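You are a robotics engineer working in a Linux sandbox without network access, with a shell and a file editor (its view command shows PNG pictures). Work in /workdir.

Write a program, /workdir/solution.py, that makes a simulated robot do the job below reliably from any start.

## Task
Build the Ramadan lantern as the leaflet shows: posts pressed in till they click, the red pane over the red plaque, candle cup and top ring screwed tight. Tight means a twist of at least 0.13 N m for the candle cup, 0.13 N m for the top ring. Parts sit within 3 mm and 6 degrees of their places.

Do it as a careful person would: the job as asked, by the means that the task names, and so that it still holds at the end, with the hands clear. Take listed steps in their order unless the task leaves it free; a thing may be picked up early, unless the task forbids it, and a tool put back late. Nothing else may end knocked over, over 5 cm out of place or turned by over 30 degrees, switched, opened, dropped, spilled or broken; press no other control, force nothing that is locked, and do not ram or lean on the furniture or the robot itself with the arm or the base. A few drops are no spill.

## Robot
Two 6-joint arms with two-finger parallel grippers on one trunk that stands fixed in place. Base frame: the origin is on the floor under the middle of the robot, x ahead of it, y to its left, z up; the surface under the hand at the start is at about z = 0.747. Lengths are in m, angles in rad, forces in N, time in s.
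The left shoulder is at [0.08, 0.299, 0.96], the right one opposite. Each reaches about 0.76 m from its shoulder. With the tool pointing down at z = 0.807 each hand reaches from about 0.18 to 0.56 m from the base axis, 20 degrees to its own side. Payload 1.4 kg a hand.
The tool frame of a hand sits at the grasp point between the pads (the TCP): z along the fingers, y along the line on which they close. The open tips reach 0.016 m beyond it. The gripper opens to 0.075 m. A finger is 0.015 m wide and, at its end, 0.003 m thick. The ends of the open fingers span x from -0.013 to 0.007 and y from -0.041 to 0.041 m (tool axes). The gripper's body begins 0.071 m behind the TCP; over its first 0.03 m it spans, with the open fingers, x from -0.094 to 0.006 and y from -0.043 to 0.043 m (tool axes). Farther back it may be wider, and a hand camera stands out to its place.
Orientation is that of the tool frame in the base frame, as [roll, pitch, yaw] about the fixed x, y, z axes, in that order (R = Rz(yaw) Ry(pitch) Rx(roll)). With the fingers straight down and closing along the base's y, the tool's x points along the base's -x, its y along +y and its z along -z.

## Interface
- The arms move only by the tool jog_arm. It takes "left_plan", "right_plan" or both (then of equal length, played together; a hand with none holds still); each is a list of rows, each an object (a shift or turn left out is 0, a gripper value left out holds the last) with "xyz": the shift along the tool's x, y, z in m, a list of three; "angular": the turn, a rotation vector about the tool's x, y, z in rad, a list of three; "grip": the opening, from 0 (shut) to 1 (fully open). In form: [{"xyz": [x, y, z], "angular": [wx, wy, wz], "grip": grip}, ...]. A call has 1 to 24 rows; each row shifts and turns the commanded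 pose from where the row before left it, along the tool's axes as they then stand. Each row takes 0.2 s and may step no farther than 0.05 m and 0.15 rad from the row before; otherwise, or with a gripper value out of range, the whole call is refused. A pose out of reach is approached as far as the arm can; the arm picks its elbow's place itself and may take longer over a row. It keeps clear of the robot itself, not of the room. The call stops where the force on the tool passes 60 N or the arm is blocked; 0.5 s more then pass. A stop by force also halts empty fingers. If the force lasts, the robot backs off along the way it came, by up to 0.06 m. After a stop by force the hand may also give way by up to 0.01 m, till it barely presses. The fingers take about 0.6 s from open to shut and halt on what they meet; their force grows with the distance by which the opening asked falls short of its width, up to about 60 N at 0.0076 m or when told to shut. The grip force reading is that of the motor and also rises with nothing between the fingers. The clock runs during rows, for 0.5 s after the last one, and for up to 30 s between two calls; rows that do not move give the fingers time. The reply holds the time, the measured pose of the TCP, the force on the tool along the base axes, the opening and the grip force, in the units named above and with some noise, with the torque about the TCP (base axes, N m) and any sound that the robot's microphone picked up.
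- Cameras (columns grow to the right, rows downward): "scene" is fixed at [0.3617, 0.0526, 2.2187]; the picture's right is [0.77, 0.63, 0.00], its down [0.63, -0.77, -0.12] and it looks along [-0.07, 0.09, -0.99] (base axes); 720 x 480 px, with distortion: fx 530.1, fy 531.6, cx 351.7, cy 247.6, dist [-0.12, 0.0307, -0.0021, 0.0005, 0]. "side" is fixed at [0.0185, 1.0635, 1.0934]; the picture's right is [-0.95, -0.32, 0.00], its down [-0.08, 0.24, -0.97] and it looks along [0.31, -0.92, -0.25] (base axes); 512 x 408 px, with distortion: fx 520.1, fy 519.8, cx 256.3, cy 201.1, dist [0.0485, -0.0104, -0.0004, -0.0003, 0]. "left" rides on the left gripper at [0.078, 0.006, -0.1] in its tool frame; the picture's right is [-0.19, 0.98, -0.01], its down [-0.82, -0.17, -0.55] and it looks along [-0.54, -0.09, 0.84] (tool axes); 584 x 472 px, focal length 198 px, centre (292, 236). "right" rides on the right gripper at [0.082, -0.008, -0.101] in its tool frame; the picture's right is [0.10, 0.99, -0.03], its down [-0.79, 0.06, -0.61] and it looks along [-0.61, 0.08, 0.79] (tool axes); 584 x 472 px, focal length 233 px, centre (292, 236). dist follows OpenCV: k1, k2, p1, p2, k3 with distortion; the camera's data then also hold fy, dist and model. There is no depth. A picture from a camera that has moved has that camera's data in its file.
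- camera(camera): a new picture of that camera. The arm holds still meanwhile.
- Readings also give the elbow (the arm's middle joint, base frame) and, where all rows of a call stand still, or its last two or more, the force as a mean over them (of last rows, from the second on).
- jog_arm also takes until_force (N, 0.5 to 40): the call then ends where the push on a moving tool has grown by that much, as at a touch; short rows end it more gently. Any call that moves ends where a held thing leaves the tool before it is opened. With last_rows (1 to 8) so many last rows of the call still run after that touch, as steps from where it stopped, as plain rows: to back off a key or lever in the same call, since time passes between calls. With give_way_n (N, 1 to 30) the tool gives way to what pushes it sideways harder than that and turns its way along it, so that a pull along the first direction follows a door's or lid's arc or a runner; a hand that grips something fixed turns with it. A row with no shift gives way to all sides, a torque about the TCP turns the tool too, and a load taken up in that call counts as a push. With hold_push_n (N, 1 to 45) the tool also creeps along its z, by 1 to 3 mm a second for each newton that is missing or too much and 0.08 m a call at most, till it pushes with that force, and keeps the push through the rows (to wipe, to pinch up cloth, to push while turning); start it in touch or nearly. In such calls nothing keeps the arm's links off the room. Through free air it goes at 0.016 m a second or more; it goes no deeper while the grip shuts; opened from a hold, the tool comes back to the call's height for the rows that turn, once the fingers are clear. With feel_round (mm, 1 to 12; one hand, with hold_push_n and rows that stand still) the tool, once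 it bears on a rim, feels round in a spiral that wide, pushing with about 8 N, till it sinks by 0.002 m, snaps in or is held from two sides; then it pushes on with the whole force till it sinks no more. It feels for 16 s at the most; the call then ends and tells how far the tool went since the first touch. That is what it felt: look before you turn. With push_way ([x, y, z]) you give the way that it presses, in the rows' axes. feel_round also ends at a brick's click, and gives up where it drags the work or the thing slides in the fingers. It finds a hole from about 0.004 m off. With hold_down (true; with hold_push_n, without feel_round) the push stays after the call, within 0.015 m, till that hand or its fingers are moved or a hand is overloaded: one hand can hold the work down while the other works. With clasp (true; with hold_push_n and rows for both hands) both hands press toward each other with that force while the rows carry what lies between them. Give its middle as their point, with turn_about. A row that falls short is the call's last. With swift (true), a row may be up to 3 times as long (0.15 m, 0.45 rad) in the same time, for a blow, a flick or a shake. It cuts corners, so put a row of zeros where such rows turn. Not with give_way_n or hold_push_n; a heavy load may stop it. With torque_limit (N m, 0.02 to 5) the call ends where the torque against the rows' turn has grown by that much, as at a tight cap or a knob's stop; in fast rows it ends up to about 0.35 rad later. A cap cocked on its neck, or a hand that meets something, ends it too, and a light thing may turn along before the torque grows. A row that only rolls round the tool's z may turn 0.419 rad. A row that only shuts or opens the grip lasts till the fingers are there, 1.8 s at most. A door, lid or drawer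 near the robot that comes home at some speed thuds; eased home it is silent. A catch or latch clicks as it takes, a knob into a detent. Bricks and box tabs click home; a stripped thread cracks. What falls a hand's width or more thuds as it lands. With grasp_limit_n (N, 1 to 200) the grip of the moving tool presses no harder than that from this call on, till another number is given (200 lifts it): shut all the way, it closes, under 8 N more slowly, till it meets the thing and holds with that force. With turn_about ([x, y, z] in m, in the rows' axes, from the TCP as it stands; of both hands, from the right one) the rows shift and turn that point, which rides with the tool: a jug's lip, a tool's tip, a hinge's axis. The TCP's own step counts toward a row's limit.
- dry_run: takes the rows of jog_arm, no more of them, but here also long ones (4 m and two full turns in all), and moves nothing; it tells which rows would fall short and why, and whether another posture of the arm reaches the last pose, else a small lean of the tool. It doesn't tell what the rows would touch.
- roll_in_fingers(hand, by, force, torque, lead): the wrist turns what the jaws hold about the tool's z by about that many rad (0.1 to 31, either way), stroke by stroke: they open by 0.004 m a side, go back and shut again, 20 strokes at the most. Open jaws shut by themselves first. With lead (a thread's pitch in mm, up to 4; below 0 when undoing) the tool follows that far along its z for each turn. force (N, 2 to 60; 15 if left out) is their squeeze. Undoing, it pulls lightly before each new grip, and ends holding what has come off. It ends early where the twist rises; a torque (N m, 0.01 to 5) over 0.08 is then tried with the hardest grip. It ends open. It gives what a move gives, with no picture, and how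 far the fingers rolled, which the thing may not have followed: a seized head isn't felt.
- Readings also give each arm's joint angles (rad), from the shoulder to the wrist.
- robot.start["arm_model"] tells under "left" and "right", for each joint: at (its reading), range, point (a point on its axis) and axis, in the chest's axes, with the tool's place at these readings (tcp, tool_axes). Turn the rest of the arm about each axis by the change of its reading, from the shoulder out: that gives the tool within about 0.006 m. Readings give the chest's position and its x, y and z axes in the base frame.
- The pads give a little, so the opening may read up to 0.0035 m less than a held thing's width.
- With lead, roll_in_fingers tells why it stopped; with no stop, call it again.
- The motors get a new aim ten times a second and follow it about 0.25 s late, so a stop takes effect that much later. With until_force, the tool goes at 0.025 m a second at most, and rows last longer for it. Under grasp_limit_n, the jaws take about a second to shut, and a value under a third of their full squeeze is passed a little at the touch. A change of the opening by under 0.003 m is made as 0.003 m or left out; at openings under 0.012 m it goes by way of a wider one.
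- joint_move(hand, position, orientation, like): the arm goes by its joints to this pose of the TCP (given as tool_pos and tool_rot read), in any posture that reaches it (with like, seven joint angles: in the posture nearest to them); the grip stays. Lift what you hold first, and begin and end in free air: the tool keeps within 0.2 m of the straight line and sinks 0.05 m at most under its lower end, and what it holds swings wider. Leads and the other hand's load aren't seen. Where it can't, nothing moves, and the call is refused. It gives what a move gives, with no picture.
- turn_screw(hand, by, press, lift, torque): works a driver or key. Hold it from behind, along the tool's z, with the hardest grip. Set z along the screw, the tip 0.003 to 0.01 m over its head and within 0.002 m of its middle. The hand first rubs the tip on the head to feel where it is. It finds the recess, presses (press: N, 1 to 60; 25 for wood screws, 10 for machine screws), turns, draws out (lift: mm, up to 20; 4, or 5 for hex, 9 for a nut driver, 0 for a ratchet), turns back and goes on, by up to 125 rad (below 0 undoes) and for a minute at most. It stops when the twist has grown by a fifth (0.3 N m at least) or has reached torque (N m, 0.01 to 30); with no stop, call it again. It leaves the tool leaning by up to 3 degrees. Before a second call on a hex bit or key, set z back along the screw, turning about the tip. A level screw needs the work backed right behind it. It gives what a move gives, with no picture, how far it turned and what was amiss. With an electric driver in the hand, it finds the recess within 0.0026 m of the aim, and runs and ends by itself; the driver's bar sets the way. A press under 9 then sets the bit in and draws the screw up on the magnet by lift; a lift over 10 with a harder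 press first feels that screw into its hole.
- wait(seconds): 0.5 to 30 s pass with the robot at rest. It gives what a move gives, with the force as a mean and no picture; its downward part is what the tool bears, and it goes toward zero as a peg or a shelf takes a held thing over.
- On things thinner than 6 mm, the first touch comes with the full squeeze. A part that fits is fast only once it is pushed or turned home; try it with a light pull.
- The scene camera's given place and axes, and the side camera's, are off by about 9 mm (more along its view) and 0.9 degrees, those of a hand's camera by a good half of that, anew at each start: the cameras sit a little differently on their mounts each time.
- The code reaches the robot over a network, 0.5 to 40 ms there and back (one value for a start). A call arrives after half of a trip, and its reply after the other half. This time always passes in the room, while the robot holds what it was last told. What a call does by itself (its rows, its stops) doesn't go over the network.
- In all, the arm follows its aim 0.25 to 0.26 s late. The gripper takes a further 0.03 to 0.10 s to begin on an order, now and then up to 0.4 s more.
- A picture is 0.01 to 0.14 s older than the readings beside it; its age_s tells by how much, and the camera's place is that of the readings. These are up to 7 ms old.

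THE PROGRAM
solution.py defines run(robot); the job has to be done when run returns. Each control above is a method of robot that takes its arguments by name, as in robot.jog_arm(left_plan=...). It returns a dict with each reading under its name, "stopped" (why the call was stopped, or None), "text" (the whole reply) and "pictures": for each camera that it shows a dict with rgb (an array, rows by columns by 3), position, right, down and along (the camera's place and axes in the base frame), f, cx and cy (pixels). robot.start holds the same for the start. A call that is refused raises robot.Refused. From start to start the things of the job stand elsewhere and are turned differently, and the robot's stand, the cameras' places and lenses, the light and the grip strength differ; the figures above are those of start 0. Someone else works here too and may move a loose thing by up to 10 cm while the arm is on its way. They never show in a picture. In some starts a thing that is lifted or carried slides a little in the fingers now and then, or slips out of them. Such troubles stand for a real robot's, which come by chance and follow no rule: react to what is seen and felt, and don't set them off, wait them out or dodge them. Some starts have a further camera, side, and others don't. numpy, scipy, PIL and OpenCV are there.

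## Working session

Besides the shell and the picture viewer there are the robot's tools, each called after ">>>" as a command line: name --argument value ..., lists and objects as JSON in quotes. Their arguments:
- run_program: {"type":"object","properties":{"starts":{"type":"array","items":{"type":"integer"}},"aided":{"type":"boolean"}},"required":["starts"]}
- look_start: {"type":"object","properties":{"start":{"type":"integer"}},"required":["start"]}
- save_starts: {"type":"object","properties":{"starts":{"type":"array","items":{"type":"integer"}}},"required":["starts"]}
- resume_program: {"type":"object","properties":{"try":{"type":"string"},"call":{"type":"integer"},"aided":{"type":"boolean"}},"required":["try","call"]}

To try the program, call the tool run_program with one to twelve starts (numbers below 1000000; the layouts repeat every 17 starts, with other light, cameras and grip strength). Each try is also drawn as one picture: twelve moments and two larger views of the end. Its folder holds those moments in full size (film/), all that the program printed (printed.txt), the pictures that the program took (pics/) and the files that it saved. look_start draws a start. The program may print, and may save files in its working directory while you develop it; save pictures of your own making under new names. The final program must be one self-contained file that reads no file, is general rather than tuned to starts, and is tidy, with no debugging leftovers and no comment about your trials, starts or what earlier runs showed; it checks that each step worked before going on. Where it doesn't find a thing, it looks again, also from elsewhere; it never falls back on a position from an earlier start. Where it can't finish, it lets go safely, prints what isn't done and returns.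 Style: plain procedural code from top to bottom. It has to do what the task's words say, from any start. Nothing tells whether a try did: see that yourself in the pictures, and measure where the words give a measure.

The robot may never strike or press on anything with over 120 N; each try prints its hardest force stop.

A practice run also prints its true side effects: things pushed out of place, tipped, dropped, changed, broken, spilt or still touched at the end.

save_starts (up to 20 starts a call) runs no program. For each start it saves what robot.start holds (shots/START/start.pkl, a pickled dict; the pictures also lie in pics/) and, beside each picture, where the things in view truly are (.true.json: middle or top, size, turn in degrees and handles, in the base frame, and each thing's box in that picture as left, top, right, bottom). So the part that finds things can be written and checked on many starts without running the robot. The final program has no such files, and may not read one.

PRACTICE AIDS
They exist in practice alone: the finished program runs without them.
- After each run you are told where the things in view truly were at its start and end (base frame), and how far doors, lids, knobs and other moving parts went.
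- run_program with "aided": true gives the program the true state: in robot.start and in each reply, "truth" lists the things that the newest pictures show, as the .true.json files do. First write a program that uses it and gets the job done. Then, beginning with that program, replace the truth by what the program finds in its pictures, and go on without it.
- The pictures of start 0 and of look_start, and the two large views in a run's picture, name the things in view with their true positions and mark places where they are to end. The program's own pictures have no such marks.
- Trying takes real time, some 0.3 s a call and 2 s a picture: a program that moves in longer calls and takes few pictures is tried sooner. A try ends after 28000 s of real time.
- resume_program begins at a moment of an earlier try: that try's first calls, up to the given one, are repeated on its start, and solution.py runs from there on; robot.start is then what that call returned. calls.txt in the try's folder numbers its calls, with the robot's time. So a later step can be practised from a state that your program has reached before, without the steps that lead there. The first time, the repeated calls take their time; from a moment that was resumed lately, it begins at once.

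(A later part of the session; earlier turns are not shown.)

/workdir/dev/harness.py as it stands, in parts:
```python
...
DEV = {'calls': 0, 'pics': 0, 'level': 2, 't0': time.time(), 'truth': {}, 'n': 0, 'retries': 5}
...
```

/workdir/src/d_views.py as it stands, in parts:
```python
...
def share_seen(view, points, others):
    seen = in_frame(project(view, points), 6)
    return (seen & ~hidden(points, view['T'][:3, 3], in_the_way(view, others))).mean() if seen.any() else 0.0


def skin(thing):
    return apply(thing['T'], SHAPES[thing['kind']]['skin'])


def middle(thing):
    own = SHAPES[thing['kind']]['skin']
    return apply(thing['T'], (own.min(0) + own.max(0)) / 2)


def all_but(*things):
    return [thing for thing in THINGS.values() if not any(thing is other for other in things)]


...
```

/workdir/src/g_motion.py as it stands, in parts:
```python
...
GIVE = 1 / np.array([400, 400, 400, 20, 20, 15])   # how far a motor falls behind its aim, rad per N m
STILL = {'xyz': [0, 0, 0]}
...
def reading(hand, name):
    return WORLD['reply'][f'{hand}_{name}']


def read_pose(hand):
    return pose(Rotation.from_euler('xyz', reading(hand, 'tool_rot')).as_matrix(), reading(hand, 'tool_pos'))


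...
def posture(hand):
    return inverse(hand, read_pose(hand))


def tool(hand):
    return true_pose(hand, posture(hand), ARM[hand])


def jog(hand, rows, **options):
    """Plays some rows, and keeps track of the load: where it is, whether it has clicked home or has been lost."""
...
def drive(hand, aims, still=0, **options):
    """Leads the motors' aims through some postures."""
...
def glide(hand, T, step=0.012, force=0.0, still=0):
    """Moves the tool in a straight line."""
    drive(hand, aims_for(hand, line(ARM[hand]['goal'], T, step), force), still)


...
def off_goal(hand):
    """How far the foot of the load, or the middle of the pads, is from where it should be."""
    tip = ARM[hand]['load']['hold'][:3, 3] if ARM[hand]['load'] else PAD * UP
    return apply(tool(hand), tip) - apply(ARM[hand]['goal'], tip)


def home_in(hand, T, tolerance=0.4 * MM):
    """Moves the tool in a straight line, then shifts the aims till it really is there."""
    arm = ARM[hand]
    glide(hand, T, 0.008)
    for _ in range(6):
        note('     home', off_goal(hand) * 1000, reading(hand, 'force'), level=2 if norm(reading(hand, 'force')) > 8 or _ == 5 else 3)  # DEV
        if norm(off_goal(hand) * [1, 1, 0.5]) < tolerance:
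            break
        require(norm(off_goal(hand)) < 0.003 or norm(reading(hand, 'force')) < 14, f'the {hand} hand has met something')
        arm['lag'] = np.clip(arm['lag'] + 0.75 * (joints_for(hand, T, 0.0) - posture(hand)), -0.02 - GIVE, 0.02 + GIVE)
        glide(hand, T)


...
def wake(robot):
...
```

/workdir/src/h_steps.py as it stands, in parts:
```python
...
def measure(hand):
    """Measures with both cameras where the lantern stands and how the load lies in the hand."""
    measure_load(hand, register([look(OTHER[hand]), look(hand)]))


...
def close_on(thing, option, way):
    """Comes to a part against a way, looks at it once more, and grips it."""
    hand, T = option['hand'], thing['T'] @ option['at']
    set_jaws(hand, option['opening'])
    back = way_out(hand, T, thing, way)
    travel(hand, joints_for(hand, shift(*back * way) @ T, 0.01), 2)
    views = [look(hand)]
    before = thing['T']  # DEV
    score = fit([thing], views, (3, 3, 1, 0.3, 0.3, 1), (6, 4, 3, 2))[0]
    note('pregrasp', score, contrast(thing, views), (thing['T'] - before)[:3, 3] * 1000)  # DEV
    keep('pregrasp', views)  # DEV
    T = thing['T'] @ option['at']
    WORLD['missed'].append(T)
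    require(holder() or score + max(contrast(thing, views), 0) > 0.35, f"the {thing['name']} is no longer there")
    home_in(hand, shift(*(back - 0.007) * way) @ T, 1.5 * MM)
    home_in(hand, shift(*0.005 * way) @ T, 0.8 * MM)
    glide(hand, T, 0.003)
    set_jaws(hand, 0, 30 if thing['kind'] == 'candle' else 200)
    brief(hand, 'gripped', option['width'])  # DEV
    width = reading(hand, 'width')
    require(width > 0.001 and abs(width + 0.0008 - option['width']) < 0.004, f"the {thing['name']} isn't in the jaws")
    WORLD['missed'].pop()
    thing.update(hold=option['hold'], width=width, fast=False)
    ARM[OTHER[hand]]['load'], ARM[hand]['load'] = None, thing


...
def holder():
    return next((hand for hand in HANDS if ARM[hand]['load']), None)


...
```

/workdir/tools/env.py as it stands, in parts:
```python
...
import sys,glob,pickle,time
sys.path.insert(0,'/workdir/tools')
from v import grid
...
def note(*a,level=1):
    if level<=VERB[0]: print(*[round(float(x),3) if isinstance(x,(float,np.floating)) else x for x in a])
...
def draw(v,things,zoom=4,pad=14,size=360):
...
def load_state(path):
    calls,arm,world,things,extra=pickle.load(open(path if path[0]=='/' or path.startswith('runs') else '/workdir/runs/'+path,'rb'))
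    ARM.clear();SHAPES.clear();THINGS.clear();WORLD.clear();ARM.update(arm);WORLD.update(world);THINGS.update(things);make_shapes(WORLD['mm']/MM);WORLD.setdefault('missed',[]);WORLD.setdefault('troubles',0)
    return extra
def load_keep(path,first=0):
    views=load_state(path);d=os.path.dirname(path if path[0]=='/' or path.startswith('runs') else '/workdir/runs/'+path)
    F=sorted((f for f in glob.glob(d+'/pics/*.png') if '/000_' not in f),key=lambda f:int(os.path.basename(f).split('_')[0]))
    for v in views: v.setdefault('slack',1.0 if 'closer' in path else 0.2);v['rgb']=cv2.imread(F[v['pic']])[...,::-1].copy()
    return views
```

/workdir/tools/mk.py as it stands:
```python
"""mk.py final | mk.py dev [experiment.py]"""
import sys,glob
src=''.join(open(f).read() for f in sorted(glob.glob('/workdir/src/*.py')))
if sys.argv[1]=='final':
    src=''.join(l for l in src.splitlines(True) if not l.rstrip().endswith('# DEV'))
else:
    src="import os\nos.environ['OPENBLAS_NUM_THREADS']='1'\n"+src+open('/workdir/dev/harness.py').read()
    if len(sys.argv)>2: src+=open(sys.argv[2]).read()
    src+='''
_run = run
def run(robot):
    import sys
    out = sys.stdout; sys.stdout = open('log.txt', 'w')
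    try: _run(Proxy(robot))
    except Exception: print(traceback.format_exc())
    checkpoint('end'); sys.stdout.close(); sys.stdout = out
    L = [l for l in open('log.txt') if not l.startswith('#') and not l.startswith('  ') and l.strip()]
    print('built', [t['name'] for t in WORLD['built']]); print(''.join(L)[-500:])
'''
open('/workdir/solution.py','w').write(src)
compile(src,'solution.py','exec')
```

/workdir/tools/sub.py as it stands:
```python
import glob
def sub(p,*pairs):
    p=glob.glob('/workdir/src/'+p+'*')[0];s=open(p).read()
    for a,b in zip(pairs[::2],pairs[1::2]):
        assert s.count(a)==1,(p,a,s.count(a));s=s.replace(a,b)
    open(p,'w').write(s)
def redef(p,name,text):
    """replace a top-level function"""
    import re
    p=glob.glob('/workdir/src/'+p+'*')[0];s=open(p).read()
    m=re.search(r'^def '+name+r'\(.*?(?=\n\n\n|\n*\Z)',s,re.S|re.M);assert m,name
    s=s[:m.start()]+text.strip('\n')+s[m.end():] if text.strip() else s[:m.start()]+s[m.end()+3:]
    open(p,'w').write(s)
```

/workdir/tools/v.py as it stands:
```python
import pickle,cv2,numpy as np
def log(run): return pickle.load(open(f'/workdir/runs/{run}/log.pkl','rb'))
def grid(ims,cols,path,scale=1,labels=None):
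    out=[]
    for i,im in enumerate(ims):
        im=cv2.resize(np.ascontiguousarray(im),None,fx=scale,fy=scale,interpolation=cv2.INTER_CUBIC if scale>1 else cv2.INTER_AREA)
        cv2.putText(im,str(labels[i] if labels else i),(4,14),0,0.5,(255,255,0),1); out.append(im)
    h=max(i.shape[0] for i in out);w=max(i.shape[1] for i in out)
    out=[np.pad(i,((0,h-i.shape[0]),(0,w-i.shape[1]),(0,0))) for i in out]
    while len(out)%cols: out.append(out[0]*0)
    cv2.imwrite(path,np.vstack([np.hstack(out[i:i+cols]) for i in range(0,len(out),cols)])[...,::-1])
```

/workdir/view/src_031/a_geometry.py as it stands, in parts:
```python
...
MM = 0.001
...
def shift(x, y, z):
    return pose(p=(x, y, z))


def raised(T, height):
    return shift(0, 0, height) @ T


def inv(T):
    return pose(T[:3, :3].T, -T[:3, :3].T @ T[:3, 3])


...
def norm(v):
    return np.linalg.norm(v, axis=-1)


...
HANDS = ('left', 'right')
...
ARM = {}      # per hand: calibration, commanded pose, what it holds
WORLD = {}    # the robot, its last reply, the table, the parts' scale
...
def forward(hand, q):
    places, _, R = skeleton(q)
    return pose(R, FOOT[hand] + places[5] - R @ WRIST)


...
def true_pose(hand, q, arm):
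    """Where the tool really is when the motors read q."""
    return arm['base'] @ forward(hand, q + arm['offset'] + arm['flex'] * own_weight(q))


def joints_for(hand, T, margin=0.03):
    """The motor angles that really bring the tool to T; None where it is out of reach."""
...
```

```bash
cd /workdir; head -c 1500 runs/030_start21/calls.txt; echo; sed -n 318,334p runs/030_start21/calls.txt | cut -c1-400
```

```text
1 2.5 s jog_arm
2 6.1 s jog_arm
3 8.0 s jog_arm
4 8.0 s camera
5 11.2 s jog_arm
6 11.2 s camera
7 13.3 s jog_arm
8 13.3 s camera
9 16.7 s jog_arm
10 16.7 s camera
11 20.2 s jog_arm
12 20.2 s camera
13 22.2 s jog_arm
14 22.2 s camera
15 25.3 s jog_arm
16 25.3 s camera
17 28.7 s jog_arm
18 28.7 s camera
19 30.8 s jog_arm
20 30.8 s camera
21 33.8 s jog_arm
22 33.8 s camera
23 37.7 s jog_arm
24 37.7 s camera
25 40.1 s jog_arm
26 40.1 s camera
27 42.6 s jog_arm
28 42.6 s camera
29 47.0 s jog_arm
30 47.0 s camera
31 49.3 s jog_arm
32 49.3 s camera
33 53.1 s jog_arm
34 53.1 s camera
35 56.2 s jog_arm
36 56.2 s camera
37 58.2 s jog_arm
38 58.2 s camera
39 61.5 s jog_arm
40 61.5 s camera
41 64.3 s jog_arm
42 64.3 s camera
43 66.6 s jog_arm
44 66.6 s camera
45 70.3 s jog_arm
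46 71.8 s jog_arm
47 71.8 s camera
48 75.2 s jog_arm
49 75.2 s camera
50 77.5 s jog_arm
51 77.5 s camera
52 80.5 s jog_arm
53 80.5 s camera
54 83.8 s jog_arm
55 83.8 s camera
56 85.6 s jog_arm
57 85.6 s camera
58 88.9 s jog_arm
59 89.0 s camera
60 92.5 s jog_arm
61 92.5 s camera
62 94.8 s jog_arm
63 94.8 s camera
64 97.6 s jog_arm
65 97.6 s camera
66 101.3 s jog_arm
67 101.3 s camera
68 103.7 s jog_arm
69 103.7 s camera
70 106.2 s jog_arm
71 106.2 s camera
72 111.0 s jog_arm
73 111.0 s camera
74 113.3 s jog_arm
75 113.3 s camera
76 116.7 s jog_arm
77 116.7 s camera
78 119.6 s jog_arm
79 119.6 s camera
80 121.8 s jog_arm
81 121.8 s camera
82 125.3 s jog_arm
83 125.3 s camera
84 128.3 s jog_arm
85 128.3 s camera
86 1
318 454.5 s jog_arm
319 455.3 s jog_arm
320 456.0 s jog_arm
321 456.8 s jog_arm
322 457.5 s jog_arm
323 458.5 s jog_arm
324 459.4 s jog_arm
325 460.6 s jog_arm
326 462.5 s jog_arm
327 464.0 s jog_arm
328 467.5 s jog_arm
329 473.1 s jog_arm
330 475.3 s jog_arm
331 475.3 s camera
332 475.3 s camera
333 475.3 s camera
334 476.8 s jog_arm
```

```bash
cd /workdir; cat > /tmp/q.py <<'EOF'
exec(open('/workdir/tools/env.py').read())
for f in ['030_start21/keep_0309_pregrasp.pkl','030_start21/state_overcandle.pkl']+[f[5:] for f in sorted(glob.glob('runs/030_start25/keep_06*pregrasp.pkl'))]:
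    load_state(f)
    for h in HANDS: print(f,h,posture(h),(ARM[h]['aim']-posture(h))*100)
EOF
python3 /tmp/q.py
cat > /tmp/e2.py <<'EOF'
import sys; sys.path.insert(0,'/workdir/tools')
from sub import *
sub('g_','''        arm['lag'] = np.clip(arm['lag'] + 0.75 * (joints_for(hand, T, 0.0) - posture(hand)), -0.02 - GIVE, 0.02 + GIVE)
''','''        arm['lag'] = arm['lag'] + 0.75 * (joints_for(hand, T, 0.0) - posture(hand))
        arm['lag'] /= max(1, np.abs(arm['lag']).max() / 0.15)
''')
EOF
python3 /tmp/e2.py
cat > dev/z10.py <<'EOF'

def run(robot):
    wake(robot); DEV['level'] = 3
    for elbow in (0.9, 0.7, 0.6, 0.52, 0.48):
        q = np.array([0.3, 1.25 - elbow / 2, elbow, 0.5, 0.1, 0.2])
        T = true_pose('left', q, ARM['left'])
        ARM['left'].update(goal=raised(T, 0.03), lag=np.zeros(6))
        qq = joints_for('left', raised(T, 0.03), -0.2)
        if qq is None: ARM['left']['goal'] = T; qq = q
        drive('left', [qq], 2)
        note('elbow', elbow, T[:3, 3], (ARM['left']['aim'] - posture('left')) * 100, off_goal('left') * 1000)
        T = raised(T, -0.03)
        try: home_in('left', T)
        except RuntimeError as e: note(e)
        note('   end', (ARM['left']['aim'] - posture('left')) * 100, off_goal('left') * 1000, reading('left', 'joint angles'), posture('left'))
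EOF
python3 tools/mk.py dev dev/z10.py
```

```text
030_start21/keep_0309_pregrasp.pkl left [ 0.03  1.27  0.69  0.23 -0.64  0.34] [-0.22  3.23 -7.52  3.92  1.05 -0.74]
030_start21/keep_0309_pregrasp.pkl right [-0.71 -0.1   1.45  1.29  0.01  0.  ] [ 0.53 -0.18 -0.46  0.68 -0.75 -0.03]
030_start21/state_overcandle.pkl left [ 0.65  0.03  2.69 -0.45 -0.76  0.46] [-2.46 -3.37 -0.59  2.4   2.16 -1.9 ]
030_start21/state_overcandle.pkl right [ 1.02  0.96  1.44 -0.43  0.63 -1.82] [ 0.17  0.5  -1.08  0.71 -0.34 -0.15]
030_start25/keep_0618_pregrasp.pkl left [-0.55  0.81  0.95  0.94 -0.07  0.19] [ 0.17  2.53 -4.87  2.43  0.42  0.28]
030_start25/keep_0618_pregrasp.pkl right [-0.69 -0.1   1.46  1.29 -0.    0.01] [-0.74  0.42 -1.5   0.91  0.32 -0.53]
030_start25/keep_0675_pregrasp.pkl left [-0.23  0.92  0.93  0.57 -0.62  0.65] [ 0.21  3.2  -5.46  2.19 -1.04 -0.29]
030_start25/keep_0675_pregrasp.pkl right [-0.7  -0.1   1.44  1.31  0.    0.  ] [-0.33 -0.31  0.85 -0.5  -0.12 -0.08]
```

>>> run_program --starts '[21]' --aided true

```text
start 21: the program ran to its end; ended at 37 s after 36 calls; force stops 0; side effects: none; picture: runs/032_start21/film.png
truly, at the start (base frame, m): lantern plinth middle [0.486, 0.422, 0.765], turned -51.0 degrees; lantern candle middle [0.746, 0.223, 0.792], turned -54.0 degrees; red glass pane middle [0.634, 0.019, 0.814], turned -40.0 degrees; blue glass pane middle [0.716, 0.149, 0.814], turned -41.0 degrees; yellow glass pane middle [0.664, 0.074, 0.814], turned 142.0 degrees; green glass pane middle [0.755, 0.182, 0.814], turned 144.0 degrees; lantern roof middle [0.551, 0.177, 0.804], turned 93.0 degrees; candle cup middle [0.27, 0.506, 0.778], turned -80.0 degrees; corner post middle [0.078, 0.598, 0.821], turned -59.0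 degrees; corner post middle [0.112, 0.541, 0.821], turned -59.0 degrees; corner post middle [0.143, 0.61, 0.82], turned 34.0 degrees; corner post middle [0.169, 0.576, 0.821], turned -59.0 degrees; top ring middle [0.201, 0.617, 0.77], turned -74.0 degrees; small yellow t-shirt middle [0.0, 0.774, 0.787], its own corners (two of the hem, then the upper outer ends) [[0.092, 0.8, 0.756], [-0.006, 0.653, 0.76], [-0.04, 0.72, 0.756], [0.012, 0.792, 0.756]], the middle of its top edge [-0.055, 0.736, 0.757], 18% lying open; washing tub middle [0.013, 0.774, 0.79], turned 50.0 degrees; post board middle [0.216, 0.571, 0.762], turned -59.0 degrees
truly, at the end (base frame, m): lantern plinth middle [0.486, 0.422, 0.765], turned -51.0 degrees; lantern candle middle [0.746, 0.223, 0.792], turned -54.0 degrees; red glass pane middle [0.634, 0.019, 0.814], turned -40.0 degrees; blue glass pane middle [0.716, 0.149, 0.814], turned -41.0 degrees; yellow glass pane middle [0.664, 0.074, 0.814], turned 142.0 degrees; green glass pane middle [0.755, 0.182, 0.814], turned 144.0 degrees; lantern roof middle [0.551, 0.177, 0.804], turned 93.0 degrees; candle cup middle [0.27, 0.506, 0.778], turned -80.0 degrees; corner post middle [0.078, 0.598, 0.821], turned -59.0 degrees; corner post middle [0.112, 0.541, 0.821], turned -59.0 degrees; corner post middle [0.143, 0.61, 0.82], turned 34.0 degrees; corner post middle [0.169, 0.576, 0.821], turned -59.0 degrees; top ring middle [0.201, 0.617, 0.77], turned -74.0 degrees; lantern leaflet middle [0.593, 0.598, 0.884], turned -39.0 degrees; balcony door left sash middle [0.937, 0.831, 1.108], slid to 0.0 (shut 0.0, open 0.6)
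truly, parts that move: balcony door left sash slides from 0 (shut) to 600 (open) mm: 0 at the start, 0 to 0 on the way, 0 at the end
built []
```

```bash
cd /workdir; cut -c1-230 runs/032_start21/log.txt
```

```text
#1 elbow 0.9 [0.65 0.51 0.99] [ 0.56 -0.74  2.39 -1.83 -0.17  0.39] [ 1.05 -3.26  2.24]
#2      home [-1.55 -0.1  -0.39] [3.6, 1.7, 0.3]
#3      home [0.75 0.42 2.29] [4.2, 0.1, 1.1]
#4      home [ 0.9   0.18 -0.14] [-1.0, 0.0, 1.5]
#5      home [-1.08 -0.42 -2.51] [9.6, 3.1, -0.5]
#6      home [0.93 0.33 1.88] [5.7, 0.6, 0.9]
#7      home [ 0.58  0.2  -0.23] [0.5, 0.3, 0.8]
#8    end [-0.01 -0.23  0.36  0.19 -0.1   0.06] [ 0.48  0.   -0.22] [-0.3, 0.796, 0.0, 1.028, 0.377, 1.672, -0.201] [0.3  0.8  1.03 0.38 0.1  0.2 ]
#9 elbow 0.7 [0.68 0.52 1.01] [-0.12  0.85 -1.52  0.22  0.25  0.03] [-1.25  0.   -0.46]
#10      home [-1.22  0.49 -1.53] [8.7, 1.7, 1.3]
#11      home [-0.37  0.19  0.07] [-4.1, -1.4, -0.7]
#12      home [-0.22  1.12  2.28] [-5.0, -0.6, -1.5]
#13      home [0.86 0.   1.05] [-4.2, -1.3, -0.5]
#14      home [-0.33 -0.24 -2.46] [3.6, 0.8, 0.5]
#15      home [ 0.23 -0.35  0.09] [4.8, 2.3, -0.7]
#16    end [-0.24  0.48 -1.01  0.51  0.04 -0.02] [-0.49  0.32 -0.03] [-0.3, 0.873, 0.0, 0.869, 0.36, 1.672, -0.197] [0.3  0.87 0.87 0.36 0.1  0.2 ]
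#17 elbow 0.6 [0.69 0.52 1.02] [ 0.    1.6  -3.25  2.24 -0.19  0.14] [-0.67  0.07  0.57]
#18      home [0.54 0.19 1.51] [7.6, 2.0, 2.3]
#19      home [-0.56  0.04 -3.  ] [3.2, 1.0, 0.2]
#20      home [ 0.96 -0.02  1.51] [-4.0, -1.6, -0.3]
#21      home [ 0.08 -0.05 -1.4 ] [2.9, 1.1, 2.3]
#22      home [ 0.09 -0.13 -0.69] [-0.5, 0.4, -0.8]
#22    end [ 0.21 -0.2  -0.56  1.06 -0.73  0.18] [ 0.09 -0.13 -0.69] [-0.298, 0.909, 0.0, 0.799, 0.342, 1.674, -0.199] [0.3  0.91 0.8  0.34 0.1  0.2 ]
#23 elbow 0.52 [0.7  0.52 1.03] [-0.17 -2.46  5.47 -2.94  0.07  0.28] [0.97 1.24 1.87]
#24      home [-0.91  1.39 -1.02] [2.3, -0.3, 0.9]
#25      home [ 0.74 -0.37  0.12] [10.3, 2.8, 1.3]
#26      home [ 0.74 -0.49  0.01] [-0.5, -0.2, -1.0]
#27      home [1.07 0.42 1.48] [-7.9, -1.7, -2.0]
#28      home [-0.01  0.58 -1.54] [3.3, 0.9, 0.5]
#29      home [-0.82 -0.4  -0.99] [10.1, 2.7, 1.7]
#30    end [-0.03 -0.34  0.27 -0.03 -0.41 -0.03] [-0.67  0.1   0.43] [-0.3, 0.925, 0.0, 0.763, 0.319, 1.67, -0.201] [0.3  0.93 0.76 0.32 0.1  0.2 ]
#31 elbow 0.48 [0.7  0.53 1.03] [-0.22 -1.4   2.93 -1.41  0.38  0.03] [0.64 1.1  0.72]
#32      home [0.44 1.5  0.93] [10.4, 3.2, 2.1]
#33      home [ 0.17 -0.93 -1.58] [3.1, 1.4, 1.1]
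#34      home [ 0.34 -0.1   1.44] [-3.1, -1.5, -0.7]
#35      home [-0.22  0.77 -1.19] [-2.6, -1.7, -1.5]
#36      home [-0.28  0.2   0.28] [11.5, 3.7, 1.9]
#36    end [-0.22 -0.32  0.49 -0.04  0.35 -0.2 ] [-0.28  0.2   0.28] [-0.3, 0.934, 0.0, 0.749, 0.3, 1.672, -0.202] [0.3  0.93 0.75 0.3  0.1  0.2 ]
#36 == end: sim 37s real 34s cpu 1s pics 0
```

```bash
cd /workdir; cat > dev/z10.py <<'EOF'

def run(robot):
    wake(robot); DEV['level'] = 3
    for elbow in (1.5, 0.9, 0.6):
        q = np.array([0.3, 1.25 - elbow / 1.8, elbow, 0.5, 0.1, 0.2])
        T = true_pose('left', q, ARM['left'])
        ARM['left'].update(goal=T, lag=np.zeros(6))
        drive('left', [q], 2)
        note('elbow', elbow, T[:3, 3], (ARM['left']['aim'] - posture('left')) * 100, off_goal('left') * 1000)
        for k in range(6):
            jog('left', [STILL]); note('  still', WORLD['reply']['time'], off_goal('left') * 1000, reading('left', 'force'))
        glide('left', raised(T, -0.03), 0.008); note('  glide', off_goal('left') * 1000)
        for k in range(6):
            jog('left', [STILL]); note('  still', WORLD['reply']['time'], off_goal('left') * 1000, reading('left', 'force'))
        glide('left', raised(T, -0.028), 0.008); note('  glide', off_goal('left') * 1000)
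        for k in range(4):
            jog('left', [STILL]); note('  still', WORLD['reply']['time'], off_goal('left') * 1000, reading('left', 'force'))
EOF
python3 tools/mk.py dev dev/z10.py
```

```text
(no output)
```

>>> run_program --starts '[21]' --aided true

```text
start 21: the program ran to its end; ended at 48 s after 57 calls; force stops 0; side effects: none; picture: runs/033_start21/film.png
truly, at the start (base frame, m): lantern plinth middle [0.486, 0.422, 0.765], turned -51.0 degrees; lantern candle middle [0.746, 0.223, 0.792], turned -54.0 degrees; red glass pane middle [0.634, 0.019, 0.814], turned -40.0 degrees; blue glass pane middle [0.716, 0.149, 0.814], turned -41.0 degrees; yellow glass pane middle [0.664, 0.074, 0.814], turned 142.0 degrees; green glass pane middle [0.755, 0.182, 0.814], turned 144.0 degrees; lantern roof middle [0.551, 0.177, 0.804], turned 93.0 degrees; candle cup middle [0.27, 0.506, 0.778], turned -80.0 degrees; corner post middle [0.078, 0.598, 0.821], turned -59.0 degrees; corner post middle [0.112, 0.541, 0.821], turned -59.0 degrees; corner post middle [0.143, 0.61, 0.82], turned 34.0 degrees; corner post middle [0.169, 0.576, 0.821], turned -59.0 degrees; top ring middle [0.201, 0.617, 0.77], turned -74.0 degrees; small yellow t-shirt middle [0.0, 0.774, 0.787], its own corners (two of the hem, then the upper outer ends) [[0.092, 0.8, 0.756], [-0.006, 0.653, 0.76], [-0.04, 0.72, 0.756], [0.012, 0.792, 0.756]], the middle of its top edge [-0.055, 0.736, 0.757], 18% lying open; washing tub middle [0.013, 0.774, 0.79], turned 50.0 degrees; post board middle [0.216, 0.571, 0.762], turned -59.0 degrees
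truly, at the end (base frame, m): lantern plinth middle [0.486, 0.422, 0.765], turned -51.0 degrees; lantern candle middle [0.746, 0.223, 0.792], turned -54.0 degrees; red glass pane middle [0.634, 0.019, 0.814], turned -40.0 degrees; blue glass pane middle [0.716, 0.149, 0.814], turned -41.0 degrees; yellow glass pane middle [0.664, 0.074, 0.814], turned 142.0 degrees; green glass pane middle [0.755, 0.182, 0.814], turned 144.0 degrees; lantern roof middle [0.551, 0.177, 0.804], turned 93.0 degrees; candle cup middle [0.27, 0.506, 0.778], turned -80.0 degrees; corner post middle [0.078, 0.598, 0.821], turned -59.0 degrees; corner post middle [0.112, 0.541, 0.821], turned -59.0 degrees; corner post middle [0.143, 0.61, 0.82], turned 34.0 degrees; corner post middle [0.169, 0.576, 0.821], turned -59.0 degrees; top ring middle [0.201, 0.617, 0.77], turned -74.0 degrees; lantern leaflet middle [0.593, 0.598, 0.884], turned -39.0 degrees; balcony door left sash middle [0.937, 0.831, 1.108], slid to 0.0 (shut 0.0, open 0.6)
truly, parts that move: balcony door left sash slides from 0 (shut) to 600 (open) mm: 0 at the start, 0 to 0 on the way, 0 at the end
built []
```

```bash
cd /workdir; cut -c1-230 runs/033_start21/log.txt
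```

```text
#1 elbow 1.5 [0.53 0.47 0.96] [-0.16 -0.48  1.8  -1.97  0.52 -0.26] [0.17 0.07 1.86]
#2   still 4.8 [0.17 0.07 1.86] [-3.3, -0.7, -0.6]
#3   still 5.5 [0.17 0.07 1.86] [-3.3, -1.9, -1.1]
#4   still 6.2 [0.17 0.07 1.86] [-2.9, 0.5, -0.3]
#5   still 6.9 [0.17 0.07 1.86] [-2.7, -0.4, -1.1]
#6   still 7.7 [0.17 0.07 1.86] [-3.6, -0.9, -0.3]
#7   still 8.4 [0.17 0.07 1.86] [-3.3, -0.5, -1.0]
#8   glide [ 0.79 -0.56  2.22]
#9   still 10.4 [ 0.57 -0.35  2.01] [-0.8, -0.4, 1.2]
#10   still 11.2 [ 0.57 -0.35  2.01] [-0.7, -0.2, 0.8]
#11   still 11.9 [ 0.57 -0.35  2.01] [-0.3, -0.1, 1.4]
#12   still 12.6 [ 0.57 -0.35  2.01] [-0.4, -0.8, 0.6]
#13   still 13.3 [ 0.57 -0.35  2.01] [-0.7, -0.6, 1.9]
#14   still 14.0 [ 0.57 -0.35  2.01] [0.2, -0.1, 0.9]
#15   glide [ 0.9  -0.04  1.01]
#16   still 15.5 [ 0.9  -0.04  1.01] [-1.6, -0.9, -0.4]
#17   still 16.2 [ 0.9  -0.04  1.01] [-1.9, 0.1, -0.1]
#18   still 16.9 [ 0.9  -0.04  1.01] [-0.9, -1.5, -0.5]
#19   still 17.6 [ 0.9  -0.04  1.01] [-2.5, -0.2, 0.1]
#20 elbow 0.9 [0.65 0.51 1.02] [-0.47  0.43  0.03 -0.38  0.8  -0.35] [-1.28  1.4   2.01]
#21   still 20.3 [-1.27  1.41  2.02] [-4.3, -1.9, -0.6]
#22   still 21.0 [-1.27  1.41  2.02] [-4.8, -2.1, -2.0]
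#23   still 21.7 [-1.27  1.41  2.02] [-4.6, -1.6, -1.1]
#24   still 22.4 [-1.27  1.41  2.02] [-3.8, -1.7, -1.9]
#25   still 23.2 [-1.27  1.41  2.02] [-5.4, -1.3, -1.5]
#26   still 23.9 [-1.27  1.41  2.02] [-5.4, -2.0, -1.1]
#27   glide [-0.49  0.51 -1.19]
#28   still 25.9 [-0.49  0.49 -1.4 ] [4.4, 1.3, 1.7]
#29   still 26.7 [-0.49  0.49 -1.4 ] [4.7, 2.1, 0.3]
#30   still 27.4 [-0.49  0.49 -1.4 ] [4.5, 0.6, 0.8]
#31   still 28.1 [-0.49  0.49 -1.4 ] [4.0, 1.5, 0.7]
#32   still 28.8 [-0.49  0.49 -1.4 ] [4.8, 0.9, 0.6]
#33   still 29.5 [-0.49  0.49 -1.4 ] [4.5, 1.1, 0.5]
#34   glide [ 0.18  1.03 -0.49]
#35   still 31.0 [ 0.18  1.03 -0.49] [-2.7, -0.6, -0.4]
#36   still 31.7 [ 0.18  1.03 -0.49] [-1.4, -1.3, -0.5]
#37   still 32.4 [ 0.18  1.03 -0.49] [-2.5, -0.9, -0.4]
#38   still 33.1 [ 0.18  1.03 -0.49] [-2.7, -0.1, 0.0]
#39 elbow 0.6 [0.69 0.52 1.04] [ 0.08 -2.68  5.39 -2.39 -0.06  0.07] [2.72 0.38 1.49]
#40   still 35.2 [2.72 0.38 1.49] [3.6, 1.1, 2.3]
#41   still 35.9 [2.72 0.38 1.48] [3.5, 1.7, 2.0]
#42   still 36.6 [2.72 0.38 1.48] [3.4, 1.0, 2.0]
#43   still 37.3 [2.72 0.38 1.48] [4.1, 2.1, 2.1]
#44   still 38.0 [2.72 0.38 1.48] [3.3, 1.1, 2.8]
#45   still 38.8 [2.72 0.38 1.48] [4.2, 1.6, 2.6]
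#46   glide [-0.04 -0.26 -1.06]
#47   still 40.8 [-0.05 -0.46 -1.66] [4.3, 1.3, 0.3]
#48   still 41.5 [-0.05 -0.46 -1.66] [4.4, 0.9, 0.1]
#49   still 42.2 [-0.05 -0.46 -1.66] [4.5, 1.8, 0.7]
#50   still 43.0 [-0.05 -0.46 -1.66] [4.5, 0.4, 1.3]
#51   still 43.7 [-0.05 -0.46 -1.66] [4.7, 1.6, 0.7]
#52   still 44.4 [-0.05 -0.46 -1.66] [4.2, 2.2, 1.4]
#53   glide [ 0.2   0.25 -1.85]
#54   still 45.9 [ 0.2   0.25 -1.85] [-1.5, 0.3, -1.3]
#55   still 46.6 [ 0.2   0.25 -1.85] [-1.5, 0.2, -1.0]
#56   still 47.3 [ 0.2   0.25 -1.85] [-0.5, -0.7, -0.6]
#57   still 48.0 [ 0.2   0.25 -1.85] [-1.9, -0.4, -0.8]
#57 == end: sim 48s real 38s cpu 1s pics 0
```

```bash
cd /workdir; cat > /tmp/q.py <<'EOF'
exec(open('/workdir/tools/env.py').read())
for r in ['030_start21','030_start25','031_start41','031_start35']:
    out={h:[] for h in HANDS};last=-99
    for f in sorted(glob.glob(f'runs/{r}/keep_*.pkl')):
        n=int(f.split('keep_')[1][:4])
        if n<last+25: continue
        last=n
        calls,arm,world,things,extra=pickle.load(open(f,'rb'));ARM.update(arm);WORLD.update(world)
        for h in HANDS:
            D=inv(forward(h,ARM[h]['aim']))@read_pose(h)
            out[h].append(f'{n}:{norm(D[:3,3])*1000:.0f}')
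    for h in HANDS: print(r,h,' '.join(out[h]))
EOF
python3 /tmp/q.py
```

```text
030_start21 left 88:4 117:1 159:2 194:2 229:2 267:2 306:3 333:9 360:6 386:5 412:7 438:5 464:6 498:4 532:5 564:3 592:6 618:6 647:4 672:6 712:6 744:5 776:2 805:9 831:9 857:5 885:4 913:6 945:6 981:6 1010:4 1041:6 1067:3 1096:7 1126:4 1170:3 1207:2 1240:3
030_start21 right 88:5 117:2 159:2 194:2 229:2 267:2 306:2 333:2 360:3 386:4 412:4 438:2 464:2 498:1 532:3 564:2 592:2 618:5 647:3 672:2 712:4 744:4 776:1 805:2 831:5 857:4 885:3 913:4 945:4 981:3 1010:3 1041:4 1067:4 1096:4 1126:1 1170:1 1207:1 1240:1
030_start25 left 88:6 115:2 154:2 189:2 224:2 259:2 297:4 333:3 362:6 393:4 429:4 461:3 493:4 527:6 557:4 584:3 615:6 642:5 672:5 699:3 727:7 758:6 797:6 827:4 854:7 883:6 909:6
030_start25 right 88:0 115:2 154:4 189:4 224:4 259:4 297:4 333:2 362:1 393:4 429:2 461:4 493:2 527:4 557:3 584:3 615:3 642:6 672:2 699:3 727:3 758:4 797:3 827:3 854:4 883:2 909:2
031_start41 left 88:4 116:3 144:1 182:3 219:4 260:3 285:1 316:3 348:4 373:4 405:2 439:4 471:3 502:3 539:4 565:3 595:5 631:5 665:3 694:5 721:4 747:5 786:2 812:5 838:4 870:3 898:4 934:4 959:5 986:5 1016:5 1051:6
031_start41 right 88:2 116:3 144:2 182:2 219:2 260:2 285:4 316:1 348:3 373:3 405:3 439:4 471:4 502:3 539:3 565:2 595:3 631:5 665:4 694:4 721:5 747:4 786:5 812:5 838:5 870:3 898:6 934:6 959:6 986:6 1016:6 1051:6
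031_start35 left 88:2 116:3 158:1 192:2 229:2 264:2 300:1 327:6 354:2 386:5 416:4 449:4 480:5 511:4 547:3 573:5 603:4 635:6 663:7 688:4 715:6 740:4 767:6 793:3 832:7 862:3 888:2
031_start35 right 88:2 116:3 158:2 192:2 229:2 264:2 300:2 327:1 354:1 386:1 416:4 449:0 480:1 511:2 547:3 573:2 603:3 635:2 663:1 688:2 715:2 740:4 767:2 793:4 832:1 862:4 888:1
```

```bash
cd /workdir; cat > dev/z10.py <<'EOF'

def run(robot):
    wake(robot); DEV['level'] = 3; arm = ARM['left']; rng = np.random.default_rng(0)
    for elbow in (2.0, 1.4, 0.8):
        res = {}
        for rep in range(4):
          q = np.array([0.3, 1.2 - elbow / 1.8, elbow, 0.5, 0.1, 0.2]) + rng.normal(0, 0.1, 6) * [1, 0.3, 0.3, 1, 2, 2]
          for gain in (0.25, 0.5, 0.8):
            T = true_pose('left', q, arm)
            arm.update(goal=T, lag=np.zeros(6))
            drive('left', [q + [0.1, -0.05, 0, 0, 0, 0], q], 1)
            T = raised(T, -0.02); glide('left', T, 0.008); row = []
            for k in range(7):
                row.append(off_goal('left') * 1000)
                if k < 6:
                    arm['lag'] = arm['lag'] + gain * (joints_for('left', T, 0.0) - posture('left'))
                    glide('left', T)
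            glide('left', raised(T, -0.005), MM); row.append(off_goal('left') * 1000)
            res.setdefault(gain, []).append(row)
        for gain, rows in res.items():
            r = np.array(rows)
            note(elbow, gain, 'xy', np.sqrt((r[..., :2] ** 2).sum(2).mean(0)), 'z', np.sqrt((r[..., 2] ** 2).mean(0)))
EOF
python3 tools/mk.py dev dev/z10.py
```

```text
(no output)
```

>>> run_program --starts '[21]' --aided true

```text
start 21: the program ran to its end; ended at 320 s after 324 calls; force stops 0; side effects: none; picture: runs/034_start21/film.png
truly, at the start (base frame, m): lantern plinth middle [0.486, 0.422, 0.765], turned -51.0 degrees; lantern candle middle [0.746, 0.223, 0.792], turned -54.0 degrees; red glass pane middle [0.634, 0.019, 0.814], turned -40.0 degrees; blue glass pane middle [0.716, 0.149, 0.814], turned -41.0 degrees; yellow glass pane middle [0.664, 0.074, 0.814], turned 142.0 degrees; green glass pane middle [0.755, 0.182, 0.814], turned 144.0 degrees; lantern roof middle [0.551, 0.177, 0.804], turned 93.0 degrees; candle cup middle [0.27, 0.506, 0.778], turned -80.0 degrees; corner post middle [0.078, 0.598, 0.821], turned -59.0 degrees; corner post middle [0.112, 0.541, 0.821], turned -59.0 degrees; corner post middle [0.143, 0.61, 0.82], turned 34.0 degrees; corner post middle [0.169, 0.576, 0.821], turned -59.0 degrees; top ring middle [0.201, 0.617, 0.77], turned -74.0 degrees; small yellow t-shirt middle [0.0, 0.774, 0.787], its own corners (two of the hem, then the upper outer ends) [[0.092, 0.8, 0.756], [-0.006, 0.653, 0.76], [-0.04, 0.72, 0.756], [0.012, 0.792, 0.756]], the middle of its top edge [-0.055, 0.736, 0.757], 18% lying open; washing tub middle [0.013, 0.774, 0.79], turned 50.0 degrees; post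 board middle [0.216, 0.571, 0.762], turned -59.0 degrees
truly, at the end (base frame, m): lantern plinth middle [0.486, 0.422, 0.765], turned -51.0 degrees; lantern candle middle [0.746, 0.223, 0.792], turned -54.0 degrees; red glass pane middle [0.634, 0.019, 0.814], turned -40.0 degrees; blue glass pane middle [0.716, 0.149, 0.814], turned -41.0 degrees; yellow glass pane middle [0.664, 0.074, 0.814], turned 142.0 degrees; green glass pane middle [0.755, 0.182, 0.814], turned 144.0 degrees; lantern roof middle [0.551, 0.177, 0.804], turned 93.0 degrees; candle cup middle [0.27, 0.506, 0.778], turned -80.0 degrees; corner post middle [0.078, 0.598, 0.821], turned -59.0 degrees; corner post middle [0.112, 0.541, 0.821], turned -59.0 degrees; corner post middle [0.143, 0.61, 0.82], turned 34.0 degrees; corner post middle [0.169, 0.576, 0.821], turned -59.0 degrees; top ring middle [0.201, 0.617, 0.77], turned -74.0 degrees; lantern leaflet middle [0.593, 0.598, 0.884], turned -39.0 degrees; balcony door left sash middle [0.937, 0.831, 1.108], slid to 0.0 (shut 0.0, open 0.6)
truly, parts that move: balcony door left sash slides from 0 (shut) to 600 (open) mm: 0 at the start, 0 to 0 on the way, 0 at the end
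built []
```

```bash
cd /workdir; cut -c1-230 runs/034_start21/log.txt
```

```text
#108 2.0 0.25 xy [1.51 1.41 0.73 0.6  0.57 0.59 0.64 1.36] z [1.31 0.65 0.54 0.83 0.68 0.47 0.57 0.86]
#108 2.0 0.5 xy [0.71 0.85 0.51 0.8  1.12 1.14 0.61 0.62] z [1.2  0.16 0.13 0.25 0.29 0.48 0.26 0.85]
#108 2.0 0.8 xy [1.58 0.97 1.17 0.61 0.36 0.36 0.59 0.8 ] z [0.71 0.42 0.96 0.48 0.31 0.29 0.57 1.2 ]
#216 1.4 0.25 xy [1.66 1.21 0.72 0.99 0.86 1.1  1.03 0.83] z [1.82 0.51 1.15 0.45 0.69 0.69 0.5  0.71]
#216 1.4 0.5 xy [1.39 0.81 0.58 0.96 0.88 0.72 0.8  0.94] z [1.49 0.25 0.27 0.73 1.13 0.72 1.38 1.16]
#216 1.4 0.8 xy [1.07 0.43 0.68 0.98 0.43 0.62 0.81 1.02] z [1.29 0.22 0.67 0.67 1.05 0.64 0.44 1.13]
#324 0.8 0.25 xy [1.07 1.06 0.95 0.82 0.64 0.69 0.54 0.69] z [1.24 1.03 1.58 1.25 0.66 1.   0.81 0.95]
#324 0.8 0.5 xy [1.1  0.76 0.67 0.56 0.4  0.28 0.32 1.29] z [0.73 0.56 1.76 0.69 1.04 0.67 1.28 0.97]
#324 0.8 0.8 xy [1.78 0.72 0.71 1.03 0.89 0.65 0.48 1.43] z [0.76 0.72 1.3  0.84 2.   1.22 1.51 1.7 ]
#324 == end: sim 320s real 250s cpu 3s pics 0
```

```bash
cd /workdir; cat > /tmp/e3.py <<'EOF'
import sys; sys.path.insert(0,'/workdir/tools')
from sub import *
sub('g_',"arm['lag'] + 0.75 *","arm['lag'] + 0.6 *")
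sub('h_',"thing.update(hold=option['hold'], width=width, fast=False)","thing.update(hold=shift(*(inv(tool(hand)) @ T)[:3, 3] * [1, 0, 1]) @ option['hold'], width=width, fast=False)")
EOF
python3 /tmp/e3.py; cat tools/show.py; ls runs/030_start21/keep_1[01]* ; cat > /tmp/q.py <<'EOF'
exec(open('/workdir/tools/env.py').read())
ims=[]
for r in ['030_start21','031_start41','031_start35','031_start37']:
    for f in sorted(glob.glob(f'runs/{r}/keep_*measure.pkl'))[::-1]:
        views=load_keep(f)
        t=ARM[holder()]['load']
        if t['kind']=='ring':
            print(f,[share_seen(v,skin(t),all_but(t)) for v in views],[norm(v['T'][:3,3]-middle(t)) for v in views])
            ims+=[draw(v,[t],size=380,pad=90) for v in views];break
grid(ims,4,'view/a.png')
EOF
python3 /tmp/q.py
```

```text
exec(open('/workdir/tools/env.py').read())
ims=[]
for pat in sys.argv[2:]:
  for f in sorted(glob.glob(f'runs/{sys.argv[1]}*/keep_*{pat}*.pkl')):
    views=load_keep(f);L=[a['load'] for a in ARM.values() if a['load']]
    if os.environ.get('T'): L=[THINGS[n] for n in os.environ['T'].split(',')]
    if os.environ.get('B') or not L: L=L+WORLD['built']
    ims+=[draw(v,L,size=int(os.environ.get('S',380)),pad=int(os.environ.get('P',14))) for v in views]
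grid(ims,int(os.environ.get('C',4)),'view/a.png')
runs/030_start21/keep_1001_seatedroof.pkl
runs/030_start21/keep_1010_closerring.pkl
runs/030_start21/keep_1013_pregrasp.pkl
runs/030_start21/keep_1032_measure.pkl
runs/030_start21/keep_1041_measure.pkl
runs/030_start21/keep_1051_measure.pkl
runs/030_start21/keep_1054_measure.pkl
runs/030_start21/keep_1064_measure.pkl
runs/030_start21/keep_1067_measure.pkl
runs/030_start21/keep_1077_measure.pkl
runs/030_start21/keep_1080_measure.pkl
runs/030_start21/keep_1090_measure.pkl
runs/030_start21/keep_1096_seatedring.pkl
runs/030_start21/keep_1106_stud.pkl
runs/030_start21/keep_1126_stud.pkl
runs/030_start21/keep_1148_stud.pkl
runs/030_start21/keep_1170_stud.pkl
runs/030_start21/keep_1190_stud.pkl
runs/030_start21/keep_1090_measure.pkl [np.float64(0.0), np.float64(0.8314606741573034)] [np.float64(0.40770726189083056), np.float64(0.13955675017086983)]
runs/031_start41/keep_0870_measure.pkl [np.float64(0.6153846153846154), np.float64(0.6593406593406593)] [np.float64(0.2264716770881652), np.float64(0.13834339530577286)]
runs/031_start35/keep_0862_measure.pkl [np.float64(0.6153846153846154), np.float64(0.6483516483516484)] [np.float64(0.21193232137920395), np.float64(0.14523412844726752)]
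runs/031_start37/keep_0968_measure.pkl [np.float64(0.5376344086021505), np.float64(0.7096774193548387)] [np.float64(0.21783417096323168), np.float64(0.15340237432280177)]
```

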